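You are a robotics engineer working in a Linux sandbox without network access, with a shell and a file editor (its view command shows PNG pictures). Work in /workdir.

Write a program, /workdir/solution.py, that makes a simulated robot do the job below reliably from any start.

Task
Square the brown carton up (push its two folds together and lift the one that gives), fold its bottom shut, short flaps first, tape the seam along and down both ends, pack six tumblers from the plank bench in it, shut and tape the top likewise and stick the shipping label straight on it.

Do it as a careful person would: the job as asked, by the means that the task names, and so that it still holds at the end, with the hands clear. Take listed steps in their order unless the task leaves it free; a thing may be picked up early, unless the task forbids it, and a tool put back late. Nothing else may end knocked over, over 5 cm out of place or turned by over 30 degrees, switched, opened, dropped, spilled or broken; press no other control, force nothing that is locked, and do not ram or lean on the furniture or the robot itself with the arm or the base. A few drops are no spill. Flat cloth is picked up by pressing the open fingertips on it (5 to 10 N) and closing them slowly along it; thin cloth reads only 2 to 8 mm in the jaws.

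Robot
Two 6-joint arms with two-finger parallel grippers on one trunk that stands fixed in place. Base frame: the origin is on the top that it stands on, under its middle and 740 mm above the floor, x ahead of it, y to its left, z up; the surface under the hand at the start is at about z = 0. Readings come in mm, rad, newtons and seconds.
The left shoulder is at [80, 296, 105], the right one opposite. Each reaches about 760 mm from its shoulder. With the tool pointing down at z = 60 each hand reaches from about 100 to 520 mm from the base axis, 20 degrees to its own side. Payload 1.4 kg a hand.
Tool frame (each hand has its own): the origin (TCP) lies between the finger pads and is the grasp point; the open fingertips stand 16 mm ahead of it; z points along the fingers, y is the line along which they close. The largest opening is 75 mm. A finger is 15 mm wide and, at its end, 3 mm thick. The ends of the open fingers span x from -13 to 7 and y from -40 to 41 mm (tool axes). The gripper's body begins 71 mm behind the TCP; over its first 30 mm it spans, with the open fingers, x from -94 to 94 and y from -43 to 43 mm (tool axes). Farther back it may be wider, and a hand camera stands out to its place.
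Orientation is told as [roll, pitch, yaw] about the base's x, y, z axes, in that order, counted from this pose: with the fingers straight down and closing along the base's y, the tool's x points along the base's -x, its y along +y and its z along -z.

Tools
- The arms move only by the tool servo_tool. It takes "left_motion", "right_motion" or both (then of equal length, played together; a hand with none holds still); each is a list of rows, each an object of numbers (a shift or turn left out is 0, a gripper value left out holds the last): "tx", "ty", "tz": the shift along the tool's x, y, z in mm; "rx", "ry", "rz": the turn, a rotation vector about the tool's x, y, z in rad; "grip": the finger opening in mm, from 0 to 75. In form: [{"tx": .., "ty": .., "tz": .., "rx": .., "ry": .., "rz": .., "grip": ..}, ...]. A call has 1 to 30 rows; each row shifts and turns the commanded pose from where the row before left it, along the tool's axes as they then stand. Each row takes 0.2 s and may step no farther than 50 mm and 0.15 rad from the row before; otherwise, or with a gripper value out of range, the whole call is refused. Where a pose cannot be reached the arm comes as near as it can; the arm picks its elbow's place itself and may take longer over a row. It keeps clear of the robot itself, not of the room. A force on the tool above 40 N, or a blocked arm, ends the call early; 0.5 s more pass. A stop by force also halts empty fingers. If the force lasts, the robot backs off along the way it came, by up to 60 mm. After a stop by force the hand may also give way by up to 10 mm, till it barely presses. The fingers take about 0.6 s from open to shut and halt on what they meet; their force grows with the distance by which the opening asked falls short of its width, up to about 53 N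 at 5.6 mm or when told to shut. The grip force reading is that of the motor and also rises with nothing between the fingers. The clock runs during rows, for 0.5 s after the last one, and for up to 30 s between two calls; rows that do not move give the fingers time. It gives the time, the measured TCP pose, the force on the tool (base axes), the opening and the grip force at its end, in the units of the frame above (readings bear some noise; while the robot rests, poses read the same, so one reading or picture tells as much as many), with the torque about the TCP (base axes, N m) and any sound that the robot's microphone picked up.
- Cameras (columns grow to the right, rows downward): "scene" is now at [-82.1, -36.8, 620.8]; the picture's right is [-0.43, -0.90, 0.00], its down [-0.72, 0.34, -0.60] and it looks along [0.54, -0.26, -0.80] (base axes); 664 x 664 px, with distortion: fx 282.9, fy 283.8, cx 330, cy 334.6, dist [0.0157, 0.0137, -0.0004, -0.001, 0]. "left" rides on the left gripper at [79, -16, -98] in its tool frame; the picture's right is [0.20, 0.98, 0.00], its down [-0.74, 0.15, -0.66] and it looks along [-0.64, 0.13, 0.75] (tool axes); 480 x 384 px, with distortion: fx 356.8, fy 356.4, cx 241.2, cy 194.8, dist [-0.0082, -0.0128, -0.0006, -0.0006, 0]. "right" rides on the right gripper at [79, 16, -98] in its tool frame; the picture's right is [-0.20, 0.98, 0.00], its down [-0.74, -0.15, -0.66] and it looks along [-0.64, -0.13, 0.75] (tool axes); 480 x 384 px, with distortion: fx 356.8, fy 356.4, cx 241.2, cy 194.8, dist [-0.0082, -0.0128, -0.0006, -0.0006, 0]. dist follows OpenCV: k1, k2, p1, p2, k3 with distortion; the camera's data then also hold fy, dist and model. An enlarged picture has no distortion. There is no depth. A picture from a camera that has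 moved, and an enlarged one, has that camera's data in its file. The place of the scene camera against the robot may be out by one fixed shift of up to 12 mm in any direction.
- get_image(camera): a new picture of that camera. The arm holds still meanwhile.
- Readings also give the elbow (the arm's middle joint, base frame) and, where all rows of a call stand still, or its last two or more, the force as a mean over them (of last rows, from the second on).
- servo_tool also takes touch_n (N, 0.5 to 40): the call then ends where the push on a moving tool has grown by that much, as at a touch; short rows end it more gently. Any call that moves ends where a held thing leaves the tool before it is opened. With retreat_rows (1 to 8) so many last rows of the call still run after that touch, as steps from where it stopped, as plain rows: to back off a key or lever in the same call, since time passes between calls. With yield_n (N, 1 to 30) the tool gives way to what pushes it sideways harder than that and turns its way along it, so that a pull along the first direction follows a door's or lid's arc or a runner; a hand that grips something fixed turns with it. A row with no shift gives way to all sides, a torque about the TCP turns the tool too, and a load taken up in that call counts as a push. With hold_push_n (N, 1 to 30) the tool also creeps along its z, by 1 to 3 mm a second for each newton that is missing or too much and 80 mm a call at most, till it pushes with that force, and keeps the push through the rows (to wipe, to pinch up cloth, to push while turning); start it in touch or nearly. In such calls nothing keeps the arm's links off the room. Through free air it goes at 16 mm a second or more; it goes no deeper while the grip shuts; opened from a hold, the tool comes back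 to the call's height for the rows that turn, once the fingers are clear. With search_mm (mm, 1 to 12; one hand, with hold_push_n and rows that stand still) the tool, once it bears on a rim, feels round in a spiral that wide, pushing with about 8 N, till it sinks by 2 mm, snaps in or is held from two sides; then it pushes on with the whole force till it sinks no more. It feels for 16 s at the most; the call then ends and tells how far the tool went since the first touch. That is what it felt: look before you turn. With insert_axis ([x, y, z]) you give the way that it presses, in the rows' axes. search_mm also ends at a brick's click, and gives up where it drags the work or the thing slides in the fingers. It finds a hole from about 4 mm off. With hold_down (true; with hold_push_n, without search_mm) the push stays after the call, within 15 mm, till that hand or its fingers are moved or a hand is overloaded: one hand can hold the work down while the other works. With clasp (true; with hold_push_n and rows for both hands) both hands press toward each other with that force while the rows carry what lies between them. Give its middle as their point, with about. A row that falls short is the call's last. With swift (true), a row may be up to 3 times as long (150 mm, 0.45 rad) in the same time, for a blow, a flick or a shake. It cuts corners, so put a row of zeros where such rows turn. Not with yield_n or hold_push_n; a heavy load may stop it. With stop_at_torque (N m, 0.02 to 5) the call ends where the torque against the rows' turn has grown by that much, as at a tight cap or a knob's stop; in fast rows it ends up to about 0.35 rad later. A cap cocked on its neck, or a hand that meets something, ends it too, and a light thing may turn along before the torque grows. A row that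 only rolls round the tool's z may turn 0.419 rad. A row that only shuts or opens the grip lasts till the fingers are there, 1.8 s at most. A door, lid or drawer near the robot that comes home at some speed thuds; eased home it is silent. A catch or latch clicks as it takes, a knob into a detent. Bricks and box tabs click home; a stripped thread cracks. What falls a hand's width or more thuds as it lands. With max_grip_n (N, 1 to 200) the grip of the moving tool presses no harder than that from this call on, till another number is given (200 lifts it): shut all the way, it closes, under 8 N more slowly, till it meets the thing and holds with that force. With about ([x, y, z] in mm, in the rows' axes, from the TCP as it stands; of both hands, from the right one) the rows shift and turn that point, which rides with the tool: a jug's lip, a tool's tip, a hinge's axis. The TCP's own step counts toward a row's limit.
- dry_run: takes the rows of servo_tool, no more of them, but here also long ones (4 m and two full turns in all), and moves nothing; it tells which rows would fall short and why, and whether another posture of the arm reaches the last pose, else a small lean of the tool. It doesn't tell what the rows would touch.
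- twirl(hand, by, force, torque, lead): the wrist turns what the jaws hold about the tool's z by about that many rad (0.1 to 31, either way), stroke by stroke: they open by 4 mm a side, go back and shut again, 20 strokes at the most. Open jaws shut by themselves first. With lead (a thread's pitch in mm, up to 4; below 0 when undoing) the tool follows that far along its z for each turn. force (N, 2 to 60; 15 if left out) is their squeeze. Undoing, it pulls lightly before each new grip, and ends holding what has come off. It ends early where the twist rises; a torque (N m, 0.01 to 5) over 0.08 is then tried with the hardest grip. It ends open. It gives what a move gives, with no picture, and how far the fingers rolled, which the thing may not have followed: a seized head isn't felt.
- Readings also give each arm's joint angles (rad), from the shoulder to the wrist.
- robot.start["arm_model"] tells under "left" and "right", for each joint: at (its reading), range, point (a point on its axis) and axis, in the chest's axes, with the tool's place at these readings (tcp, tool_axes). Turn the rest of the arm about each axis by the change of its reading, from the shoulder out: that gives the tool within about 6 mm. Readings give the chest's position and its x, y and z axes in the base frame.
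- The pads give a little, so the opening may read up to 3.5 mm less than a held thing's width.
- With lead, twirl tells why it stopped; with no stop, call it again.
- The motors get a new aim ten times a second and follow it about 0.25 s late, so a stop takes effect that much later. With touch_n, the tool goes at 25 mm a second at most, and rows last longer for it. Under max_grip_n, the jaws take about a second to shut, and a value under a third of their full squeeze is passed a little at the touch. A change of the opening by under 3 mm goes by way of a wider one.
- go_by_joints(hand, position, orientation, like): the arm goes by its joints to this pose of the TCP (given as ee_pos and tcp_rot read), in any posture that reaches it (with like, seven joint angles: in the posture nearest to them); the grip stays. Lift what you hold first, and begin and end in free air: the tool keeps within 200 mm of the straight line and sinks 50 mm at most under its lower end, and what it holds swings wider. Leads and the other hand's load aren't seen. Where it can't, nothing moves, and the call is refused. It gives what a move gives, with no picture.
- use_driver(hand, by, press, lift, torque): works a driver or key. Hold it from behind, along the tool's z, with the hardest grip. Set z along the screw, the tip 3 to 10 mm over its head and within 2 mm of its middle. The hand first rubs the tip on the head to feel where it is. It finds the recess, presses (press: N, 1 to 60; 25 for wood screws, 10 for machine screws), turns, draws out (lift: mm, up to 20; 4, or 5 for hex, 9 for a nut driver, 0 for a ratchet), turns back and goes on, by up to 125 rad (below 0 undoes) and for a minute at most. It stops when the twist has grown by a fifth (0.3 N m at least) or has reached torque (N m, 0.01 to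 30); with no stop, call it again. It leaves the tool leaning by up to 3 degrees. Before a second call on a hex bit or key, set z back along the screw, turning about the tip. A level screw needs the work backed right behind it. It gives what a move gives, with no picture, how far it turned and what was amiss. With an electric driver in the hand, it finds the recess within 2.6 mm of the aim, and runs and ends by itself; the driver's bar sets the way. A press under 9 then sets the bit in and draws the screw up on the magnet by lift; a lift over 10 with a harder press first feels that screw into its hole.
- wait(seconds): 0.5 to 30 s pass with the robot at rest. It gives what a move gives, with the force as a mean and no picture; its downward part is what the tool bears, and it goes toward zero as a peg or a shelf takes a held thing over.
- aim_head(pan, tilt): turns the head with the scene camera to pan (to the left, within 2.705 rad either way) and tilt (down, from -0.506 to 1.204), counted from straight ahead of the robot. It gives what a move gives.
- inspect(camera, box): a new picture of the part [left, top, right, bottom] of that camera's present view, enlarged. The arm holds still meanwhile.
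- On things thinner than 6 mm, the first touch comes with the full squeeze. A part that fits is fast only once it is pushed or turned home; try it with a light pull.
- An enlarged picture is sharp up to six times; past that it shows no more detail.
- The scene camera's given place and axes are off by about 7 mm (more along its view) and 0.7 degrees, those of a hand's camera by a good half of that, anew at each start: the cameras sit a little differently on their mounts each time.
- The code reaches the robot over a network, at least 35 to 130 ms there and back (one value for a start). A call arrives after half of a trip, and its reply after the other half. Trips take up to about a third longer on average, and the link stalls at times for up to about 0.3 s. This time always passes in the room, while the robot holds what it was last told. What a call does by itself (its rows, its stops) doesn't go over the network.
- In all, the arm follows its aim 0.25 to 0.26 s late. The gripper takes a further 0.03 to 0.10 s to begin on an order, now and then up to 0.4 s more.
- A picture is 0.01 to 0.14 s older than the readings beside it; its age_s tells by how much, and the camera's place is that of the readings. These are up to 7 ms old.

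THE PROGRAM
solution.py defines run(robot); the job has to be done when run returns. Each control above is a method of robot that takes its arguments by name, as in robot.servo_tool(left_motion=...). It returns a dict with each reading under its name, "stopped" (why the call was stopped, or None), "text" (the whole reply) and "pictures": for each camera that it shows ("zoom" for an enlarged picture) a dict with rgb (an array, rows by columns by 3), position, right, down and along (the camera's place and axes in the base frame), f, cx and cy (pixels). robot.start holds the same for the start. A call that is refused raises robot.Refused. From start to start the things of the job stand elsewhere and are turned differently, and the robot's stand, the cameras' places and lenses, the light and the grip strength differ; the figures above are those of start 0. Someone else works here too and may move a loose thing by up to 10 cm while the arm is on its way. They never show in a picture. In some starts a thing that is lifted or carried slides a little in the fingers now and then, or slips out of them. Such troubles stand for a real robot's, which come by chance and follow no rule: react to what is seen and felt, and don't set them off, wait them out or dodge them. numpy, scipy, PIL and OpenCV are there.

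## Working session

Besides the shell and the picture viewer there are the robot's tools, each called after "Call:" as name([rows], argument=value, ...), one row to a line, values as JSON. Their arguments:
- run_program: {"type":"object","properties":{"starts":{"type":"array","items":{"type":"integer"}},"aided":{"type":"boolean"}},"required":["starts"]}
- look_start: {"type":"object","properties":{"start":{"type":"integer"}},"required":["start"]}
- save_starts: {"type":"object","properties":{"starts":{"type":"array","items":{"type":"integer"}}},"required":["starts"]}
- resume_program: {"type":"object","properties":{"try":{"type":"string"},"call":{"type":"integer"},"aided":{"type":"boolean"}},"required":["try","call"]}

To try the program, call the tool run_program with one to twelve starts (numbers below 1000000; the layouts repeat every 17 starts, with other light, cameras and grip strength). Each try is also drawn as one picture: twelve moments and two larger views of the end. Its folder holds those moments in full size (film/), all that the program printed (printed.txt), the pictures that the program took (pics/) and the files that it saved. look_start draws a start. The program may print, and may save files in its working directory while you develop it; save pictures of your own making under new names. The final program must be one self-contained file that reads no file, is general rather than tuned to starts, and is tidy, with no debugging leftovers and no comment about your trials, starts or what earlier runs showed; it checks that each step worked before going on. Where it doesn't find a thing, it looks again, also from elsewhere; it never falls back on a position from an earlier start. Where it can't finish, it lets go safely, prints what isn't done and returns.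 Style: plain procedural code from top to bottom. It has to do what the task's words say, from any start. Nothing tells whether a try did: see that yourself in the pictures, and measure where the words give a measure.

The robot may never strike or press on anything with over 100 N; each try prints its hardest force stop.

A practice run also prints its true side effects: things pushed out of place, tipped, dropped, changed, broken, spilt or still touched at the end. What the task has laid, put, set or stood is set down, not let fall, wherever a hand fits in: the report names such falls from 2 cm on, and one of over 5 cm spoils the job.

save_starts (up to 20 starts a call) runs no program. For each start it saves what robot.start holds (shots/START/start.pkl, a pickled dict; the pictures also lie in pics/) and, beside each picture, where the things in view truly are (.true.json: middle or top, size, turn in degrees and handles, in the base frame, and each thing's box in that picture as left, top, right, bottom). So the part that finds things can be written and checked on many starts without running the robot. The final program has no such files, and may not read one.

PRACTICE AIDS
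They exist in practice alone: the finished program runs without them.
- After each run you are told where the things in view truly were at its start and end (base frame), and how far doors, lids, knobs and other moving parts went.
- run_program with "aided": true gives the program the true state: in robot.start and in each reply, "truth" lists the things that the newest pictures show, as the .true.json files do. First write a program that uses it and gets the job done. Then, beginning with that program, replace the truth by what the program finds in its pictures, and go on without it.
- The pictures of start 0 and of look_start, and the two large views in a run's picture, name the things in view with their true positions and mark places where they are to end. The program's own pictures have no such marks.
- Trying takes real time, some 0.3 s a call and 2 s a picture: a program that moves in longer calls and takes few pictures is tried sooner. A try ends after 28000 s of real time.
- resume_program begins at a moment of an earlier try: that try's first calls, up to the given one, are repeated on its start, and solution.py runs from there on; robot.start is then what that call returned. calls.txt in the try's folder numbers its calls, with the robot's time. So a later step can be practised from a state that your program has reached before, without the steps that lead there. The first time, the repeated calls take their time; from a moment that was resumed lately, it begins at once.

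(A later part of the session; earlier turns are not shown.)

```bash
cd /workdir && echo "## 31"; awk -F'[][]' '$2>=528' runs/093_start31/log.txt | grep -v -E "MARK" | cut -c1-200; echo "## 23";  awk -F'[][]' '$2>=345' runs/093_start23/log.txt | cut -c1-200;  grep -E "take|relocate|tumblers|While" runs/093_start23/log.txt | cut -c1-150; cat src/i_turn.py | sed -n 1,160p
```

```text
## 31
[528]    carton [191. -37.] 11.0 [0.79 0.45 0.81 2.5 ]
[528]        C=([177,34,47.0],11,90) I=([191,-36,8.0],11,None) Kt=53
[528] flap 2 53 0.96
[528] flap 3 95 0.62
[528] flaps [87, 87, 53, 95]
[530] gun [ 406.76 -596.18] 45.1 0.83 [ 458. -520.] []
[530] gun goal [ 406.76 -596.18] 45.11500054195648
[532] confirm gun 1.0 [-0.4  1.5  0. ] 0.3
[537] palm 14.345669551339732
[539] confirm 0.79 0.8 1
[542]    carton [193. -36.] 11.4 [0.77 0.  ]
[542]        C=([177,34,47.0],11,90) Fb=90 Ft=84 K=93 Kb=90 Kt=81 L=87 Lb=90 Lt=90 Rb=90 Rt=89
[542] palm 25
[545] gun along, sideways -24.5 -8.6 0.44
[546]    roll (-130, -41, 88, 0, 0) [126.  -4. -41.] [0. 2. 0.] 
[547]    roll (-116, -41, 88, 5.5, -1) [106.   1. -40.] [0. 1. 0.] rip
[548]    roll (-116, -25, 88, 5.5, -0.5) [105.  -0. -26.] [0. 2. 0.] rip, snap, rip
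[549]    roll (-116, -4, 88, 5.5, -0.5) [105.  -1.  -6.] [0. 2. 0.] 
[550]    roll (-116, -4, 88, 1.5, 0) [109.   1.  -4.] [0. 2. 0.] 
[551]    roll (-116, 8, 88, 1.5, -1) [109.   0.   7.] [-5.  2.  0.] 
[552]    roll (-94, 20, 88, 0, 0) [104.  -1.  23.] [-5.  2.  0.] 
[553]    roll (-94, 28, 88, 0, 0) [98.  1. 31.] [-5.  2.  0.] 
[554]    roll (-94, 12, 88, 0.5, 3) [108.  -6.   4.] [-5.  5.  0.] 
[555]    roll (-88, 12, 88, 1, 5.3) [108.  -7.  -4.] [-5. 10.  0.] 
[556]    roll (-48, 12, 88, 1, 5.3) [ 88.  -2. -11.] [-12.  11. -12.] 
[556] While taping the top: the roller is caught
[556]  ['tape_top', 'tape_shut', 'tape_seam', 'roll_on_top']
[558]        C=([163,32,47.0],9,90) Fb=90 Ft=90 K=93 Kb=90 Kt=90 L=87 Lt=90 R=87 Rb=90 Rt=90
## 23
[345]    roll (128, -15, 30, 0, 0) [-131.    2.  -23.] [ 0. -2. -4.] 
[347]    roll (116, -27, 30, -6, 0.7) [-107.   -7.  -26.] [ 0.  2. -4.] rip
[348]    roll (116, -52, 30, -6, 0.7) [-107.   -2.  -52.] [ 0.  3. -4.] rip
[349]        C=([189,24,116.0],-166,90) Fb=90 Ft=2 I=([206,-46,156.0],-166,None) Kb=90 L=87 Lb=90 Rb=90
[350]    roll (116, -52, 42, -4, 0) [-108.   -2.  -56.] [ 0.  5. -4.] 
[351]    HEARD snap
[351]    roll (116, -52, 52, -4, 0) [-108.    1.  -56.] [ 0.  4. -4.] snap
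[352]    roll (145, 30, 55, 0, 0) [-147.    5.   24.] [ 0.  1. -4.] 
[364]    carton [200. -46.] 13.8 [ 0.77  0.56  0.79 -2.5 ]
[364]        C=([189,24,117.0],-166,90) Fb=90 I=([206,-45,156.0],-166,None) K=93 Kb=90 L=87 Lb=90 R=87 Rb=90
[364] tape shows [np.float64(1.0), np.float64(1.0)]
[364] MARK tape_bottom clock 723.9 real 1005 cpu 144
[364] clasp left 35 0.25 [37. 37. 37.]
[364] clasp right 13 0.75 [37. 37. 37.]
[364] While turning the carton upright: the right hand cannot reach its goal
[364]  ['turn_upright', 'tip_over', 'roll_over', 'travel']
[364] MARK trouble4 clock 723.9 real 1006 cpu 146
[366]        C=([189,24,117.0],-166,90) Fb=90 I=([206,-45,156.0],-166,None) K=93 Kb=90 L=87 Lb=90 R=87 Rb=90
[369]    carton [201. -46.] 14.1 [ 0.78  0.8  -2.5 ]
[369]        C=([189,24,117.0],-166,90) Fb=90 I=([206,-45,156.0],-166,None) K=93 Kb=90 L=87 Lb=90 R=87 Rb=90
[371] clasp left 34 0.25 [37. 37. 37.]
[371] clasp right 14 0.75 [37. 37. 37.]
[371] While turning the carton upright: the right hand cannot reach its goal
[371]  ['turn_upright', 'tip_over', 'roll_over', 'travel']
[371] MARK trouble5 clock 729.8 real 1024 cpu 151
[373]        C=([189,24,117.0],-166,90) Fb=90 I=([206,-45,156.0],-166,None) K=93 Kb=90 L=87 Lb=90 R=87 Rb=90
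[373] MARK end clock 729.8 real 1028 cpu 151
[60] tumblers [[314.0, 9.0], [179.0, -139.0], [262.0, -178.0], [349.0, -226.0], [257.0, -50.0], [16.0, -125.0]] []
[60] relocate right 0.5 [440. 100.]
[63] take right [ 349. -226.] [-3.8 -0.1]
[70] relocate left 0 [360. 160.]
[74] take left [314.   9.] [-1.  -0.6]
[81] relocate left 0.5 [440. 200.]
[84] take left [ 262. -178.] [ 3.2 -0.6]
[91] relocate left 0.5 [520.  20.]
[94] take left [257. -50.] [ 0.1 -2.6]
[101] relocate left 0.5 [540. 100.]
[104] take left [ 179. -139.] [ 4.8 -1.4]
[105] take left [ 179. -139.] [ 4.7 -1.4]
[112] relocate left 0.7 [360. 260.]
[115] take left [  16. -125.] [-15.5  -1.2]
[116] take left [  16. -125.] [-16.   -1.3]
[116] While making room: a tumbler is not where it was
[116]  ['make_room', 'clear_tumblers', '<genexpr>', 'relocate', 'take_tumbler', 'confirm_tumbler']
[135] tumblers [[16.0, -125.0], [533.0, 102.0], [514.0, 20.0], [360.0, 160.0], [442.0, 106.0], [437.0, 201.0]] []
[135] relocate left 0.7 [360. 260.]
[138] take left [  16. -125.] [-15.7  -1.8]
[139] take left [  16. -125.] [-15.6  -1.8]
[139] While making room: a tumbler is not where it was
[139]  ['make_room', 'clear_tumblers', '<genexpr>', 'relocate', 'take_tumbler', 'confirm_tumbler']
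[158] tumblers [[16.0, -125.0], [533.0, 102.0], [514.0, 20.0], [360.0, 161.0], [442.0, 106.0], [437.0, 201.0]] []
[158] relocate left 0.7 [360. 260.]
[161] take left [  16. -125.] [-15.9  -1.8]
[162] take left [  16. -125.] [-16.   -1.6]
[162] While making room: a tumbler is not where it was
[162]  ['make_room', 'clear_tumblers', '<genexpr>', 'relocate', 'take_tumbler', 'confirm_tumbler']
[181] tumblers [[16.0, -125.0], [533.0, 102.0], [514.0, 20.0], [360.0, 161.0], [442.0, 106.0], [437.0, 201.0]] []
[181] relocate left 0.7 [360. 260.]
[184] take left [  16. -125.] [-12.6  -1.4]
[185] take left [  16. -125.] [-12.7  -1.3]
[204] tumblers [[533.0, 101.0], [514.0, 20.0], [360.0, 160.0], [442.0, 105.0], [437.0, 201.0], [345.0, 262.0]] []
[204] relocate left 0 [360. 260.]
[207] take left [345. 262.] [-1.8 -0.7]
[364] While turning the carton upright: the right hand cannot reach its goal
[371] While turning the carton upright: the right hand cannot reach its goal


# ---------------------------------------------------------------- squaring the carton and turning it over

SQUARING_SITE, STANDING_SITE, SITE = place(192, -22, -90), place(195, -5, -90), place(192, -40, 10)
TRUNK_CLEAR = 52


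def flat_route():
    """The frames through which the flat carton is dragged to its site, clear of what stands on the bench."""
    outline = pieces_of(loop(rectangle(-170, 170, -115, 115, 6)))[:, 0]
    boxes = [STATE['solids'][name] for name in ('feeder', 'leaflet', 'gun', 'handle')]
    start, best = STATE['carton'], (-np.inf, None)
    half_way = between(start, SQUARING_SITE, 0.5)
    detours = sorted(itertools.product((0, -25, -50, -80, -110), (0, -60, -120), (0, 12, -12, 24)), key=lambda d: np.abs(d).sum())
    for dx, dy, turn in detours:
        frames = frames_along([start, shifted(half_way, (dx, dy, 0)) @ place(0, 0, turn), SQUARING_SITE], 35)
        best = max(best, (min(22, sweep_room(frames, outline, boxes)) - 1e-3 * len(frames), frames), key=lambda option: option[0])
        if best[0] > 21:
            break
    print('route', best[0], len(best[1]))  # DEV
    return best[1]


def wedge(azimuth, tilt, up):
    """Tilted fingers, one above the other."""
    return tool_axes(leaning(azimuth, tilt)[:, 2], up * Z)


def square_carton():
    """The left fingertips stop one fold. A right fingertip pushes the other toward it, lifts it and swings it well past
    upright, since the card springs back. The fold gives only if it is pushed at the crease between its two layers."""
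    sheet, point = STATE['carton'] @ place(0, 0, 90), vec(2, -37.5, 16)
    onward = sheet[:3, 1]

    def stop(z, push=0, down=0):
        return pushing('left', sheet @ fingers_at((0, 180, z), wedge(-1.15, 0.65, -1)), -push * onward - down * Z)

    def lifter(spot, push=0, up=0):
        return pushing('right', sheet @ fingers_at((0, *spot), wedge(1.43, 0.42, 1), point), push * onward + up * Z, point)

    def tip():
        return tip_in(sheet, 'right', point)[1:]

    def span():
        return np.linalg.norm(tip() - tip_in(sheet, 'left')[1:])

    def along_arc(*stations):
        return [lifter(fold + (140 - 140 * np.cos(np.radians(angle)), 140 * np.sin(np.radians(angle)) - 5), push, up)
                for angle, push, up in stations]

    travel({'left': 0, 'right': 75}, left=stop(60), right=lifter((-185, 60)))
    confirm_carton()
    move(step=15, left=stop(22), right=lifter((-185, 22)))
    left_level, level = feel_down('left', stop(0)), feel_down('right', lifter((-185, 0)), point)
    for height in (8.2, 9.6, 7.2, 8.4, 10.8):
        move(step=3, left=stop(left_level, 0, 5), right=lifter((-185, level + 3)))
        move(step=5, right=[lifter((-162, level + 3)), lifter((-156, level + 3), 2)])
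        fold, flat_span, lead = vec(tip()[0], level + height), span(), np.zeros(2)
        if not 326 < flat_span < 345:
            raise Trouble('the fingertips have missed the folds')
        move(step=4, right=lifter(fold - (12, 2)))
        for short in (5, 4, 3):
            move(step=3, right=lifter(fold + lead - (short, 0)))
            lead += 0.8 * (fold - (short, 0) - tip())
        move(step=4, right=lifter(fold + lead, 3, 0.7))
        print('   fold', height, round(flat_span), (tip() - fold).round(1))  # DEV
        if tip()[0] < fold[0] + 4:
            fold = tip()
            move(step=8, left=stop(left_level, 5, 5), right=along_arc((2, 5, 0.7), (3, 8, 0.7), (8, 10, 0.7), (8, 15, 0.7)))
            if span() > flat_span - 12:
                move(step=8, left=stop(left_level, 4, 5), right=along_arc((16, 14, 0.5), (26, 11, 0), (40, 8, 0)))
                print('   span', round(span() - flat_span), (tip() - fold).round())  # DEV
                if span() < flat_span - 12:
                    break
                move(step=8, left=stop(left_level, 0, 5), right=along_arc((26, 6, 0.5), (12, 5, 0.5), (3, 3, 0.5)))
        move(step=8, left=stop(left_level, 0, 5), right=[lifter((-165, tip()[1] + 1)), lifter((-185, level + 10))])
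    else:
        raise Trouble('the fold does not give')
    move(step=8, left=stop(left_level, 1, 5), right=along_arc((50, 7, 0), (62, 6.5, -1), (75, 6, -2), (90, 6, -4), (100, 4, -8)))
    print('   at 100', (tip() - fold).round())  # DEV
    move(left=[shifted(stop(30), sheet[:3, :3] @ (25, 25, 0)), shifted(stop(90), sheet[:3, :3] @ (50, 45, 0))])
    swing(left=PARKED)
    move(step=8, right=along_arc((110, 2, -8), (120, 1, -8), (135, 2, -12)))
    print('   at 135', (tip() - fold).round())  # DEV
    pause(2)
    move(step=8, right=along_arc((120, 0, -4), (105, 0, -2), (90, 0, 0)) + [lifter((-90, 170))])


def clasp_path(hand, spots, turns, inward, opening):
    """Poses that keep both fingertips on a wall while it turns, with the hand leaning where the arm has most room."""
    outline = hand_points(hand, opening)
    knots = [0, len(spots) // 2, len(spots) - 1]
    options = []
    for first in np.linspace(0.25, 0.75, 11):
        best = [max((min(room(hand, on_wall(spots[k] - back * inward, inward, turns[k] - first * turns[-1], lean), outline)
                         for back in (-15, 12)), lean) for lean in np.radians([15, 22, 30, 37])) for k in knots]
        options.append((min(best)[0], first, [lean for _, lean in best]))
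    margin, first, leans = max(options)
    print('clasp', hand, round(margin), first, np.degrees(leans))  # DEV
    return [on_wall(spot, inward, turn - first * turns[-1], np.interp(k, knots, leans))
            for k, (spot, turn) in enumerate(zip(spots, turns))]


def roll_over(frame, half, goal):
    """Clasps the two walls that stand half from the middle along the frame's y, and tips the carton's top away from
    the robot by a quarter turn, with its middle ending over the goal."""
    def beside(hand, centre):
        return raised(hand, on_wall(centre - (half + 25) * inward[hand], inward[hand], 0 * Z, 0.6), 70)

    axis, carton = frame[:3, 1], STATE['carton']
    middle = apply(carton, STATE['shape']['height'] * Z)
    outline = apply(carton, carton_panels(**STATE['shape'])[0].reshape(-1, 3)) - middle
    shares = np.r_[0, np.linspace(0, 0.82, 8), 0.82, 1]
    lifts = np.r_[0, np.full(8, 18), 0, -3]
    centres = []
    for share, lift in zip(shares, lifts):
        behind, _, below = (outline @ turn_matrix(axis * np.pi / 2 * share).T).min(0)
        x, y, _ = middle + share * (goal[:3, 3] - middle)
        centres.append(vec(max(x, TRUNK_CLEAR - behind) if 0 < share < 1 else x, y, lift - below))
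    turns = [axis * np.pi / 2 * min(share, 0.82) for share in shares]
    inward = {h: -SIDE[h] * axis for h in SIDE}
    across = [half * axis - (STATE['shape'] is TUBE) * ASKEW * turn_matrix(turn)[:, 2] for turn in turns]
    paths = {h: clasp_path(h, centres + SIDE[h] * np.array(across), turns, inward[h], 30) for h in SIDE}
    travel({h: 30 for h in SIDE}, **{h: beside(h, centres[0]) for h in SIDE})
    confirm_carton()
    move(**{h: shifted(paths[h][0], -12 * inward[h]) for h in SIDE})
    pushes = np.r_[np.full(len(shares) - 1, 6), 3]
    held = {h: [pushing(h, T, push * inward[h] + 0.5 * Z) for T, push in zip(paths[h], pushes)] for h in SIDE}
    move(step=6, **{h: held[h][0] for h in SIDE})
    move(step=12, turn=0.07, **{h: held[h][1:] for h in SIDE})
    move(step=8, **{h: shifted(paths[h][-1], -12 * inward[h]) for h in SIDE})
    move(**{h: beside(h, centres[-1]) for h in SIDE})


def turn_by_flap(goal):
    """Holds an upright long flap of the standing carton and slides it round to the goal."""
    start, rim, options = STATE['carton'], 234, []
    for hand, side, along, tilt, roll, end in itertools.product(
            SIDE, (1, -1), (-70, 0, 70), (-0.7, -0.5, 0.5, 0.7), (0, np.pi), (goal, goal @ place(0, 0, 180))):
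        grasp = pose((along, 72 * side, rim - 20), ry(tilt) @ rz(roll) @ TOOL_DOWN)
        clear = pose((along, 72 * side, rim + 20), ry(np.sign(tilt) * 1.0) @ rz(roll) @ TOOL_DOWN)
        outline = hand_points(hand, 30)
        body = apply(grasp, outline[outline[:, 2] < -65])
        poses = [start @ clear, *(between(start, end, share) @ grasp for share in np.linspace(0, 1, 5)), end @ clear]
        if (body[np.abs(body[:, 0]) < 115, 2] > rim + 8).all() and min(reach_margin(hand, T) for T in poses) > 0:
            options.append((min(clearance(hand, T, outline, ['carton']) for T in poses), hand, poses))
    margin, hand, poses = max(options, key=lambda option: option[0], default=(-1, None, None))
    print('turn by flap', margin, hand)  # DEV
    if margin < 0:
        raise Trouble('no hand can turn the carton round')
    park(OTHER[hand])
    travel({hand: 36}, **{hand: poses[0]})
    move(step=15, **{hand: poses[1]})
    set_grip(hand, 0, max_grip_n=200)
    move(turn=0.08, **{hand: [shifted(T, 3 * Z) for T in poses[1:-1]] + [poses[-2]]})
    set_grip(hand, 36)
    move(**{hand: poses[-1]})
    note_carton(goal, STATE['shape'])
    park(hand)
```

```bash
cd /workdir && ls && wc -l src/*
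```

```text
__pycache__
b
build.py
calib0.py
calib1.py
cam.py
dd
dev.py
dev_old.py
devlib.py
dry.py
dry_old.py
e.py
e_full.py
e_gun.py
kin.py
layouts.pkl
mont.py
mot.py
o
pickcal.py
pics
plan.py
runs
sheet.py
shots
solution.py
src
src_old
start0
sub.py
t.py
t2.py
v
woods.pkl
   161 src/a_kin.py
   234 src/b_move.py
   179 src/b_room.py
   110 src/c_cam.py
    90 src/d_cal.py
   380 src/e_see.py
    85 src/e_see2.py
   201 src/f_look.py
   148 src/g_shift.py
   261 src/h_tumbler.py
   160 src/i_turn.py
   109 src/j_flaps.py
   309 src/k_tape.py
   113 src/l_label.py
   271 src/z_job.py
  2811 total
```

```bash
cd /workdir && cat src/b_move.py src/b_room.py
```

```text
# ---------------------------------------------------------------- moving

STATE = {}
STIFFNESS = vec(80, 80, 80, 10.5, 10.5, 10.5)


class Trouble(Exception):
    """A step of the job could not be done."""


def begin(robot):
    STATE.update(robot=robot, reading=robot.start, scene_fix=np.eye(4),
                 sag=np.zeros(6), load={h: (0, None) for h in SIDE},
                 offset={h: np.zeros(6) for h in SIDE}, shift={h: np.zeros(3) for h in SIDE},
                 mount={h: np.eye(4) for h in SIDE}, solids={}, astray=set(), tumblers={}, fallen={}, holding={}, packed=[], held={h: np.zeros((0, 3)) for h in SIDE})
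    STATE['command'] = {h: read_pose(h) for h in SIDE}


def read_joints(hand, reading=None):
    return np.delete((reading or STATE['reading'])[hand + '_joint angles'], 2)


def read_pose(hand, reading=None):
    reading = reading or STATE['reading']
    R = Rotation.from_euler('xyz', reading[hand + '_tcp_rot']).as_matrix() @ TOOL_DOWN
    return pose(reading[hand + '_ee_pos'], R)


def joint_error(hand, q):
    return STATE['offset'][hand] + STATE['sag'] * gravity_load(hand, q)


def to_true(hand, T):
    """Where the tool truly is when it reads T."""
    q = ik(hand, T)[0]
    return true_pose(hand, q + joint_error(hand, q))


def true_pose(hand, q):
    return shifted(fk(hand, q), STATE['shift'][hand])


def true_joints(hand, T):
    return ik(hand, shifted(T, -STATE['shift'][hand]))[0]


def motor_joints(hand, T):
    q = true_joints(hand, T)
    return q - joint_error(hand, q - joint_error(hand, q)) + load_lead(hand, q)


def load_lead(hand, q):
    """How far the motors' aims must lead for the joints to bear what the hand carries."""
    weight, centre = STATE['load'][hand]
    return 1e-3 * weight * jacobian(hand, q, centre)[2] / STIFFNESS if weight else np.zeros(6)


def where(hand):
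    return to_true(hand, read_pose(hand))


def aim(hand):
    told = ik(hand, STATE['command'][hand])[0]
    q = told + joint_error(hand, told)
    for _ in range(3):
        read = told - load_lead(hand, q)
        q = read + joint_error(hand, read)
    return true_pose(hand, q)


def jacobian(hand, q, point):
    """How a point of the tool shifts (mm) and how the tool turns for each joint."""
    T = fk(hand, q)
    others = [fk(hand, q + 1e-4 * step) for step in np.eye(6)]
    return np.array([np.r_[apply(U, point) - apply(T, point), turn_vector(U[:3, :3] @ T[:3, :3].T)]
                     for U in others]).T / 1e-4


def pushing(hand, T, push, point=TIP):
    """The pose to ask for so that the soft arm, held at T, pushes with that force (N) at a point of the tool."""
    q, offset = true_joints(hand, T), STATE['offset'][hand]
    q = q + 1e-3 * jacobian(hand, q, point)[:3].T @ np.asarray(push, float) / STIFFNESS
    allowed = np.clip(q, Q_LOW + np.maximum(offset, 0) + 0.01, Q_HIGH + np.minimum(offset, 0) - 0.01)
    return true_pose(hand, allowed if np.abs(allowed - q).max() < 0.1 else q)


def tip_in(frame, hand, point=TIP):
    return apply(inverse(frame) @ where(hand), point)


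def gap(hand):
    return STATE['reading'][hand + '_finger_gap']


def reach_margin(hand, T):
    q, margin = ik(hand, shifted(T, -STATE['shift'][hand]))
    q = q - STATE['offset'][hand]
    return min(margin, (q - Q_LOW).min(), (Q_HIGH - q).min())


def apart(A, B):
    """Distance (mm) and angle (rad) between two poses."""
    cosine = (np.trace(A[:3, :3].T @ B[:3, :3]) - 1) / 2
    return np.linalg.norm(A[:3, 3] - B[:3, 3]), np.arccos(np.clip(cosine, -1, 1))


def between(A, B, share):
    turn = turn_vector(A[:3, :3].T @ B[:3, :3])
    return pose(A[:3, 3] + share * (B[:3, 3] - A[:3, 3]), A[:3, :3] @ turn_matrix(share * turn))


def play(paths, grips=None, **options):
    """Runs the hands through equally long lists of true poses, a row each. Tells whether it ended at a touch."""
    count = len(next(iter(paths.values())))
    for first in range(0, count, 30):
        motions = {}
        for hand, path in paths.items():
            rows = []
            for T in path[first:first + 30]:
                goal = fk(hand, motor_joints(hand, T))
                step = inverse(STATE['command'][hand]) @ goal
                row = dict(zip(('tx', 'ty', 'tz', 'rx', 'ry', 'rz'),
                               map(float, [*step[:3, 3], *turn_vector(step[:3, :3])])))
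                if grips and hand in grips:
                    row['grip'] = float(grips[hand])
                rows.append(row)
                STATE['command'][hand] = goal
            motions[hand + '_motion'] = rows
        reading = STATE['reading'] = STATE['robot'].servo_tool(**motions, **options)
        if 'out of reach' in reading['text'] or reading['stopped']:
            print('   STOP', [l[:150] for l in reading['text'].split('\n') if ('stopped' in l and 'as was asked' not in l) or 'out of reach' in l])  # DEV
            STATE['astray'] |= set(paths)
        if reading['stopped']:
            for hand in paths:
                STATE['command'][hand] = read_pose(hand)
            if 'touch_n' in options:
                return True
            raise Trouble('a move ended early: %s' % reading['stopped'])
    return False


def realign(hand):
    """After a move that ended early, gives the arm its aim anew as a whole pose. Needs free air."""
    if hand in STATE['astray']:
        T = STATE['command'][hand]
        angles = Rotation.from_matrix(T[:3, :3] @ TOOL_DOWN).as_euler('xyz')
        try:
            STATE['reading'] = STATE['robot'].go_by_joints(
                hand=hand, position=T[:3, 3].tolist(), orientation=angles.tolist(),
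                like=np.insert(ik(hand, T)[0], 2, 0).tolist())
            STATE['astray'].discard(hand)
        except STATE['robot'].Refused as refusal:
            print('the %s arm keeps its aim: %s' % (hand, refusal))


def move(step=30.0, turn=0.11, grips=None, options=None, unbroken=False, **goals):
    """Straight lines through true poses; lists for two hands are passed point by point together. An unbroken move takes
    longer steps where it wouldn't fit into one call."""
    goals = {h: g if isinstance(g, list) else [g] for h, g in goals.items()}
    legs = max(map(len, goals.values()))
    goals = {h: [aim(h)] + g + g[-1:] * (legs - len(g)) for h, g in goals.items()}
    spans = np.array([[apart(A, B) for A, B in zip(g, g[1:])] for g in goals.values()]).max(0)
    if unbroken:
        step = max(step, spans[:, 0].sum() / (29 - legs))
    counts = np.maximum(1, np.ceil((spans / [step, turn]).max(1) - 1e-6)).astype(int)
    paths = {h: [between(A, B, (i + 1) / count) for A, B, count in zip(g, g[1:], counts) for i in range(count)] for h, g in goals.items()}
    for h, path in paths.items():
        if min(reach_margin(h, T) for T in path) < 0:
            raise Trouble('the %s hand cannot reach along its way' % h)
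    return play(paths, grips, **(options or {}))


def steer(hand, T, push=(0, 0, 0), lead=(0, 0, 0), within=5.0, rounds=2, axes=(1, 1, 1), step=10.0):
    """Brings the fingertips to a pose against what resists, aiming beyond it by what they fall short along the axes.
    Gives that lead, to be kept for the next stretch."""
    for _ in range(rounds):
        move(step=step, **{hand: shifted(pushing(hand, T, push), lead)})
        short = (apply(T, TIP) - apply(where(hand), TIP)) * axes
        if np.linalg.norm(short) < within:
            break
        lead = np.clip(lead + short, -25, 25)
    return lead


def feel_down(hand, T, point=TIP):
    """Sets a point of the hand lightly on what it is meant to touch at T, and gives the height there."""
    move(step=5, **{hand: [shifted(T, 10 * Z), pushing(hand, shifted(T, -6 * Z), -3.5 * Z, point)]})
    return apply(where(hand), point)[2]


def pause(seconds):
    STATE['reading'] = STATE['robot'].wait(seconds=seconds)


def bear_down(hand, T, push):
    """Presses on what lies under the fingertips at T."""
    steer(hand, T, -push * Z, rounds=3, within=3, axes=(1, 1, 0))


def lean_on(hand, push, point=TIP):
    """Pushes from where the hand stands; less hard where the soft arm trails its aim so far that it counts as blocked."""
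    T, resting = where(hand), read_pose(hand)
    for share in (1, 0.8, 0.6):
        try:
            return move(step=10, **{hand: pushing(hand, T, share * push, point)})
        except Trouble:
            if 'blocked' not in str(STATE['reading']['stopped']):
                raise
            STATE['command'][hand] = resting
    raise Trouble('the %s arm is blocked' % hand)


def joint_path(hand, waypoints, step=42.0):
    path = []
    for qa, qb in zip(waypoints, waypoints[1:]):
        probes = [true_pose(hand, qa + (qb - qa) * k / 8) for k in range(9)]
        spans = np.array([apart(A, B) for A, B in zip(probes, probes[1:])])
        count = max(1, int(np.ceil(8 * (spans / [step, step / 320]).max())))
        path += [true_pose(hand, qa + (qb - qa) * (k + 1) / count) for k in range(count)]
    return path


def swing(grips=None, **goals):
    """Moves by the joints to true joint angles."""
    paths = {h: joint_path(h, [true_joints(h, aim(h)), np.asarray(q, float)]) for h, q in goals.items()}
    count = max(map(len, paths.values()))
    return play({h: p + p[-1:] * (count - len(p)) for h, p in paths.items()}, grips)


def set_grip(hand, opening, **options):
    play({hand: [aim(hand)]}, {hand: opening}, **options)
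    return gap(hand)


# ---------------------------------------------------------------- room to move

def hand_points(hand, opening):
    """Points on the outline of a gripper and its camera, in the tool's frame."""
    points = []
    for s in (1, -1):
        for x, z, thick in ((7, 16, 2), (-4, 16, 2), (7, -15, 7), (-35, -15, 7), (7, -40, 18), (-62, -42, 18),
                            (-92, -58, 27), (-45, -58, 27), (7, -58, 27)):
            points += [(x, s * opening / 2, z), (x, s * min(opening / 2 + thick, 56), z)]
        points += [(x, s * 43, z) for x in (-92, -45, 5) for z in (-70, -95)]
    points += [(-CRANK + 30 * np.cos(a), 30 * np.sin(a), z) for a in np.arange(8) * np.pi / 4 for z in (-120, -155, -190)]
    side = -16 * SIDE[hand]
    points += [vec(90, side, -116) + 18 * s * axis for s in (1, -1) for axis in np.eye(3)]
    return np.array(points + [(x, side / 2, -123) for x in (10, 35, 60)], float)


def line_distance(points, a, b):
    share = np.clip((points - a) @ (b - a) / ((b - a) @ (b - a)), 0, 1)
    return np.linalg.norm(points - a - share[:, None] * (b - a), axis=1).min()


def postures(hand, T, outline):
    """Points of a hand and its arm, as they truly stand and as the robot reckons them, with the thickness around each."""
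    q = true_joints(hand, T)
    clouds = []
    for angles, shift in ((q, STATE['shift'][hand]), (q - joint_error(hand, q), 0)):
        tool, joints = arm_chain(hand, angles)
        arm = joints[:-1, None] + np.linspace(0, 1, 6)[:, None] * np.diff(joints, axis=0)[:, None]
        clouds.append(np.vstack([arm.reshape(-1, 3), apply(tool, outline)]) + shift)
    return clouds, np.r_[np.full(24, 36), np.zeros(len(outline))]


def body_room(hand, clouds):
    margin, foot = np.inf, vec(60, 300 * SIDE[hand], 0)
    for cloud, shift in zip(clouds, (STATE['shift'][hand], 0)):
        arm, points = cloud[:24], cloud[24:]
        margin = min(margin, line_distance(points - shift, foot, foot + 110 * Z) - 80,
                     line_distance(points, arm[0], arm[5]) - 62, line_distance(points, 0 * Z, 600 * Z) - 32,
                     line_distance(points, 0 * Z, 30 * Z) - 55, line_distance(arm, 0 * Z, 600 * Z) - 62)
    return margin


def bench_room(cloud, outline):
    return min(cloud[24:][outline[:, 2] < -30, 2].min() - 5, cloud[12:24, 2].min() - 45)


def room(hand, T, outline):
    """The least of a pose's margins, in mm: to the bench, to the robot's own body and (scaled) to the joints' limits."""
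    margin = 100 * reach_margin(hand, T)
    if margin < 0:
        return margin
    clouds = postures(hand, T, outline)[0]
    return min(margin, body_room(hand, clouds), bench_room(clouds[0], outline))


def pushing_room(hand, T, push, opening=0):
    """The margin to the robot's own body and to the joints' limits of the aim for a push."""
    T = pushing(hand, T, push)
    return min(100 * reach_margin(hand, T) + 15, body_room(hand, postures(hand, T, hand_points(hand, opening))[0][1:] * 2))


def raised(hand, T, height):
    """The pose that much higher, leaning away from the arm's base as little as the wrist allows."""
    across = unit(np.cross(T[:3, 3] - [60, 300 * SIDE[hand], 0], Z))
    poses = [pose(T[:3, 3] + height * Z, turn_matrix(tilt * across) @ T[:3, :3]) for tilt in np.arange(0, 0.8, 0.04)]
    return max(poses, key=lambda U: min(0.08, reach_margin(hand, U)))


def solid(frame, *spans):
    """A box, given by its spans along the frame's axes."""
    return inverse(frame @ pose(np.mean(spans, 1))), np.ptp(spans, axis=1) / 2


def solid_distance(points, box):
    over = np.abs(apply(box[0], points)) - box[1]
    return np.linalg.norm(np.maximum(over, 0), axis=-1) + np.minimum(over.max(-1), 0)


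def arm_at(hand, T=None, opening=None):
    """The points of an arm, for the other one to keep clear of."""
    return postures(hand, aim(hand) if T is None else T, hand_points(hand, gap(hand) if opening is None else opening))


def clearance(hand, T, outline, ignore=(), other=None, floor=-np.inf):
    """Like room, and also to the things on the bench, to the other arm, and of the lowest point to a floor."""
    margin = 100 * reach_margin(hand, T)
    if margin < 0:
        return margin - 30
    clouds, thick = postures(hand, T, outline)
    margin = min(margin + 15, body_room(hand, clouds), bench_room(clouds[0], outline))
    load = apply(T, STATE['held'][hand])
    points, around = np.vstack([clouds[0], load]), np.r_[thick, np.zeros(len(load))]
    margin = min(margin, points[:, 2].min() - floor)
    for name, box in STATE['solids'].items():
        if name not in ignore:
            margin = min(margin, (solid_distance(points, box) - around).min())
    if other is not None:
        for own, size, theirs in ((points, around, other[0][0]), (clouds[1], thick, other[0][1])):
            margin = min(margin, (cdist(own, theirs) - size[:, None] - other[1]).min() - 10)
    return margin


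def joint_ways(first, last):
    """Lists of joint angles to pass: straight, then more and more raised, then by ever wider detours."""
    yield [first, last]
    lift = vec(0, 1, 1, 1, 1, 0)
    for up, over in sorted(itertools.product((0, 0.3, 0.6, 1), repeat=2), key=sum)[1:]:
        yield [first] + [q + share * lift * (PARKED - q) for q, share in ((first, up), (last, over)) if share] + [last]
    chance = np.random.default_rng(0)
    for spread in np.linspace(0.15, 0.7, 300):
        vias = first + np.outer((0.3, 0.7), last - first) + spread * (chance.normal(size=6) + chance.normal(size=(2, 6)) / 2)
        yield [first, *np.clip(vias, Q_LOW + 0.25, Q_HIGH - 0.25), last]


def plan_way(hand, goal, opening, other):
    """The first of these ways that keeps 25 mm from everything, or as much as its ends allow."""
    outline = hand_points(hand, opening)
    ends = [(T[:3, 3], clearance(hand, T, outline, other=other, floor=0)) for T in (aim(hand), goal)]
    best = (-np.inf, None)
    for way in joint_ways(true_joints(hand, aim(hand)), true_joints(hand, goal)):
        spare = np.inf
        for q in np.vstack([np.linspace(a, b, 2 + int(np.abs(b - a).max() / 0.07))[1:] for a, b in zip(way, way[1:])]):
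            T = true_pose(hand, q)
            needed = min(25, *(margin - 4 + 0.15 * np.linalg.norm(T[:3, 3] - end) for end, margin in ends))
            spare = min(spare, clearance(hand, T, outline, other=other, floor=0) - needed)
            if spare < best[0]:
                break
        best = max(best, (spare, way), key=lambda option: option[0])
        if spare >= 0:
            break
    if best[0] < 0 or min(m for _, m in ends) < 8: print('   tight way', hand, round(best[0]), [round(m) for _, m in ends])  # DEV
    if best[0] < -18:
        raise Trouble('no free way for the %s arm' % hand)
    return joint_path(hand, best[1])


def travel(grips=None, **goals):
    """Takes one hand or both through free air to poses that may lie far off."""
    paths = {}
    for hand, goal in goals.items():
        if reach_margin(hand, goal) < 0:
            raise Trouble('the %s hand cannot reach its goal' % hand)
        opening = max((grips or {}).get(hand, 0), gap(hand))
        paths[hand] = plan_way(hand, goal, opening, None if OTHER[hand] in goals else arm_at(OTHER[hand]))
    count = max(map(len, paths.values()))
    paths = {h: p + p[-1:] * (count - len(p)) for h, p in paths.items()}
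    if len(paths) == 2 and min(clearance('left', A, hand_points('left', 75), STATE['solids'], arm_at('right', B, 75))
                               for A, B in list(zip(paths['left'], paths['right']))[2:-2] or [goals.values()]) < 0:
        for hand, goal in goals.items():
            travel(grips, **{hand: goal})
    else:
        play(paths, grips)
    for hand in goals:
        realign(hand)


def park(*hands):
    goals = {h: true_pose(h, PARKED) for h in hands if np.abs(true_joints(h, aim(h)) - PARKED).max() > 0.05}
    if goals:
        travel(**goals)


def roomiest(hand, ways, opening=0, ignore=(), other=None, extra=lambda T: np.inf, ample=25):
    """Of several lists of poses, the first with ample clearance or else the clearest, and its margin."""
    outline = hand_points(hand, opening)
    best = (-np.inf, None)
    for way in ways:
        margin = ample
        for T in way:
            margin = min(margin, clearance(hand, T, outline, ignore, other), extra(T))
            if margin <= best[0]:
                break
        else:
            best = (margin, way)
            if margin >= ample:
                break
    return best
```

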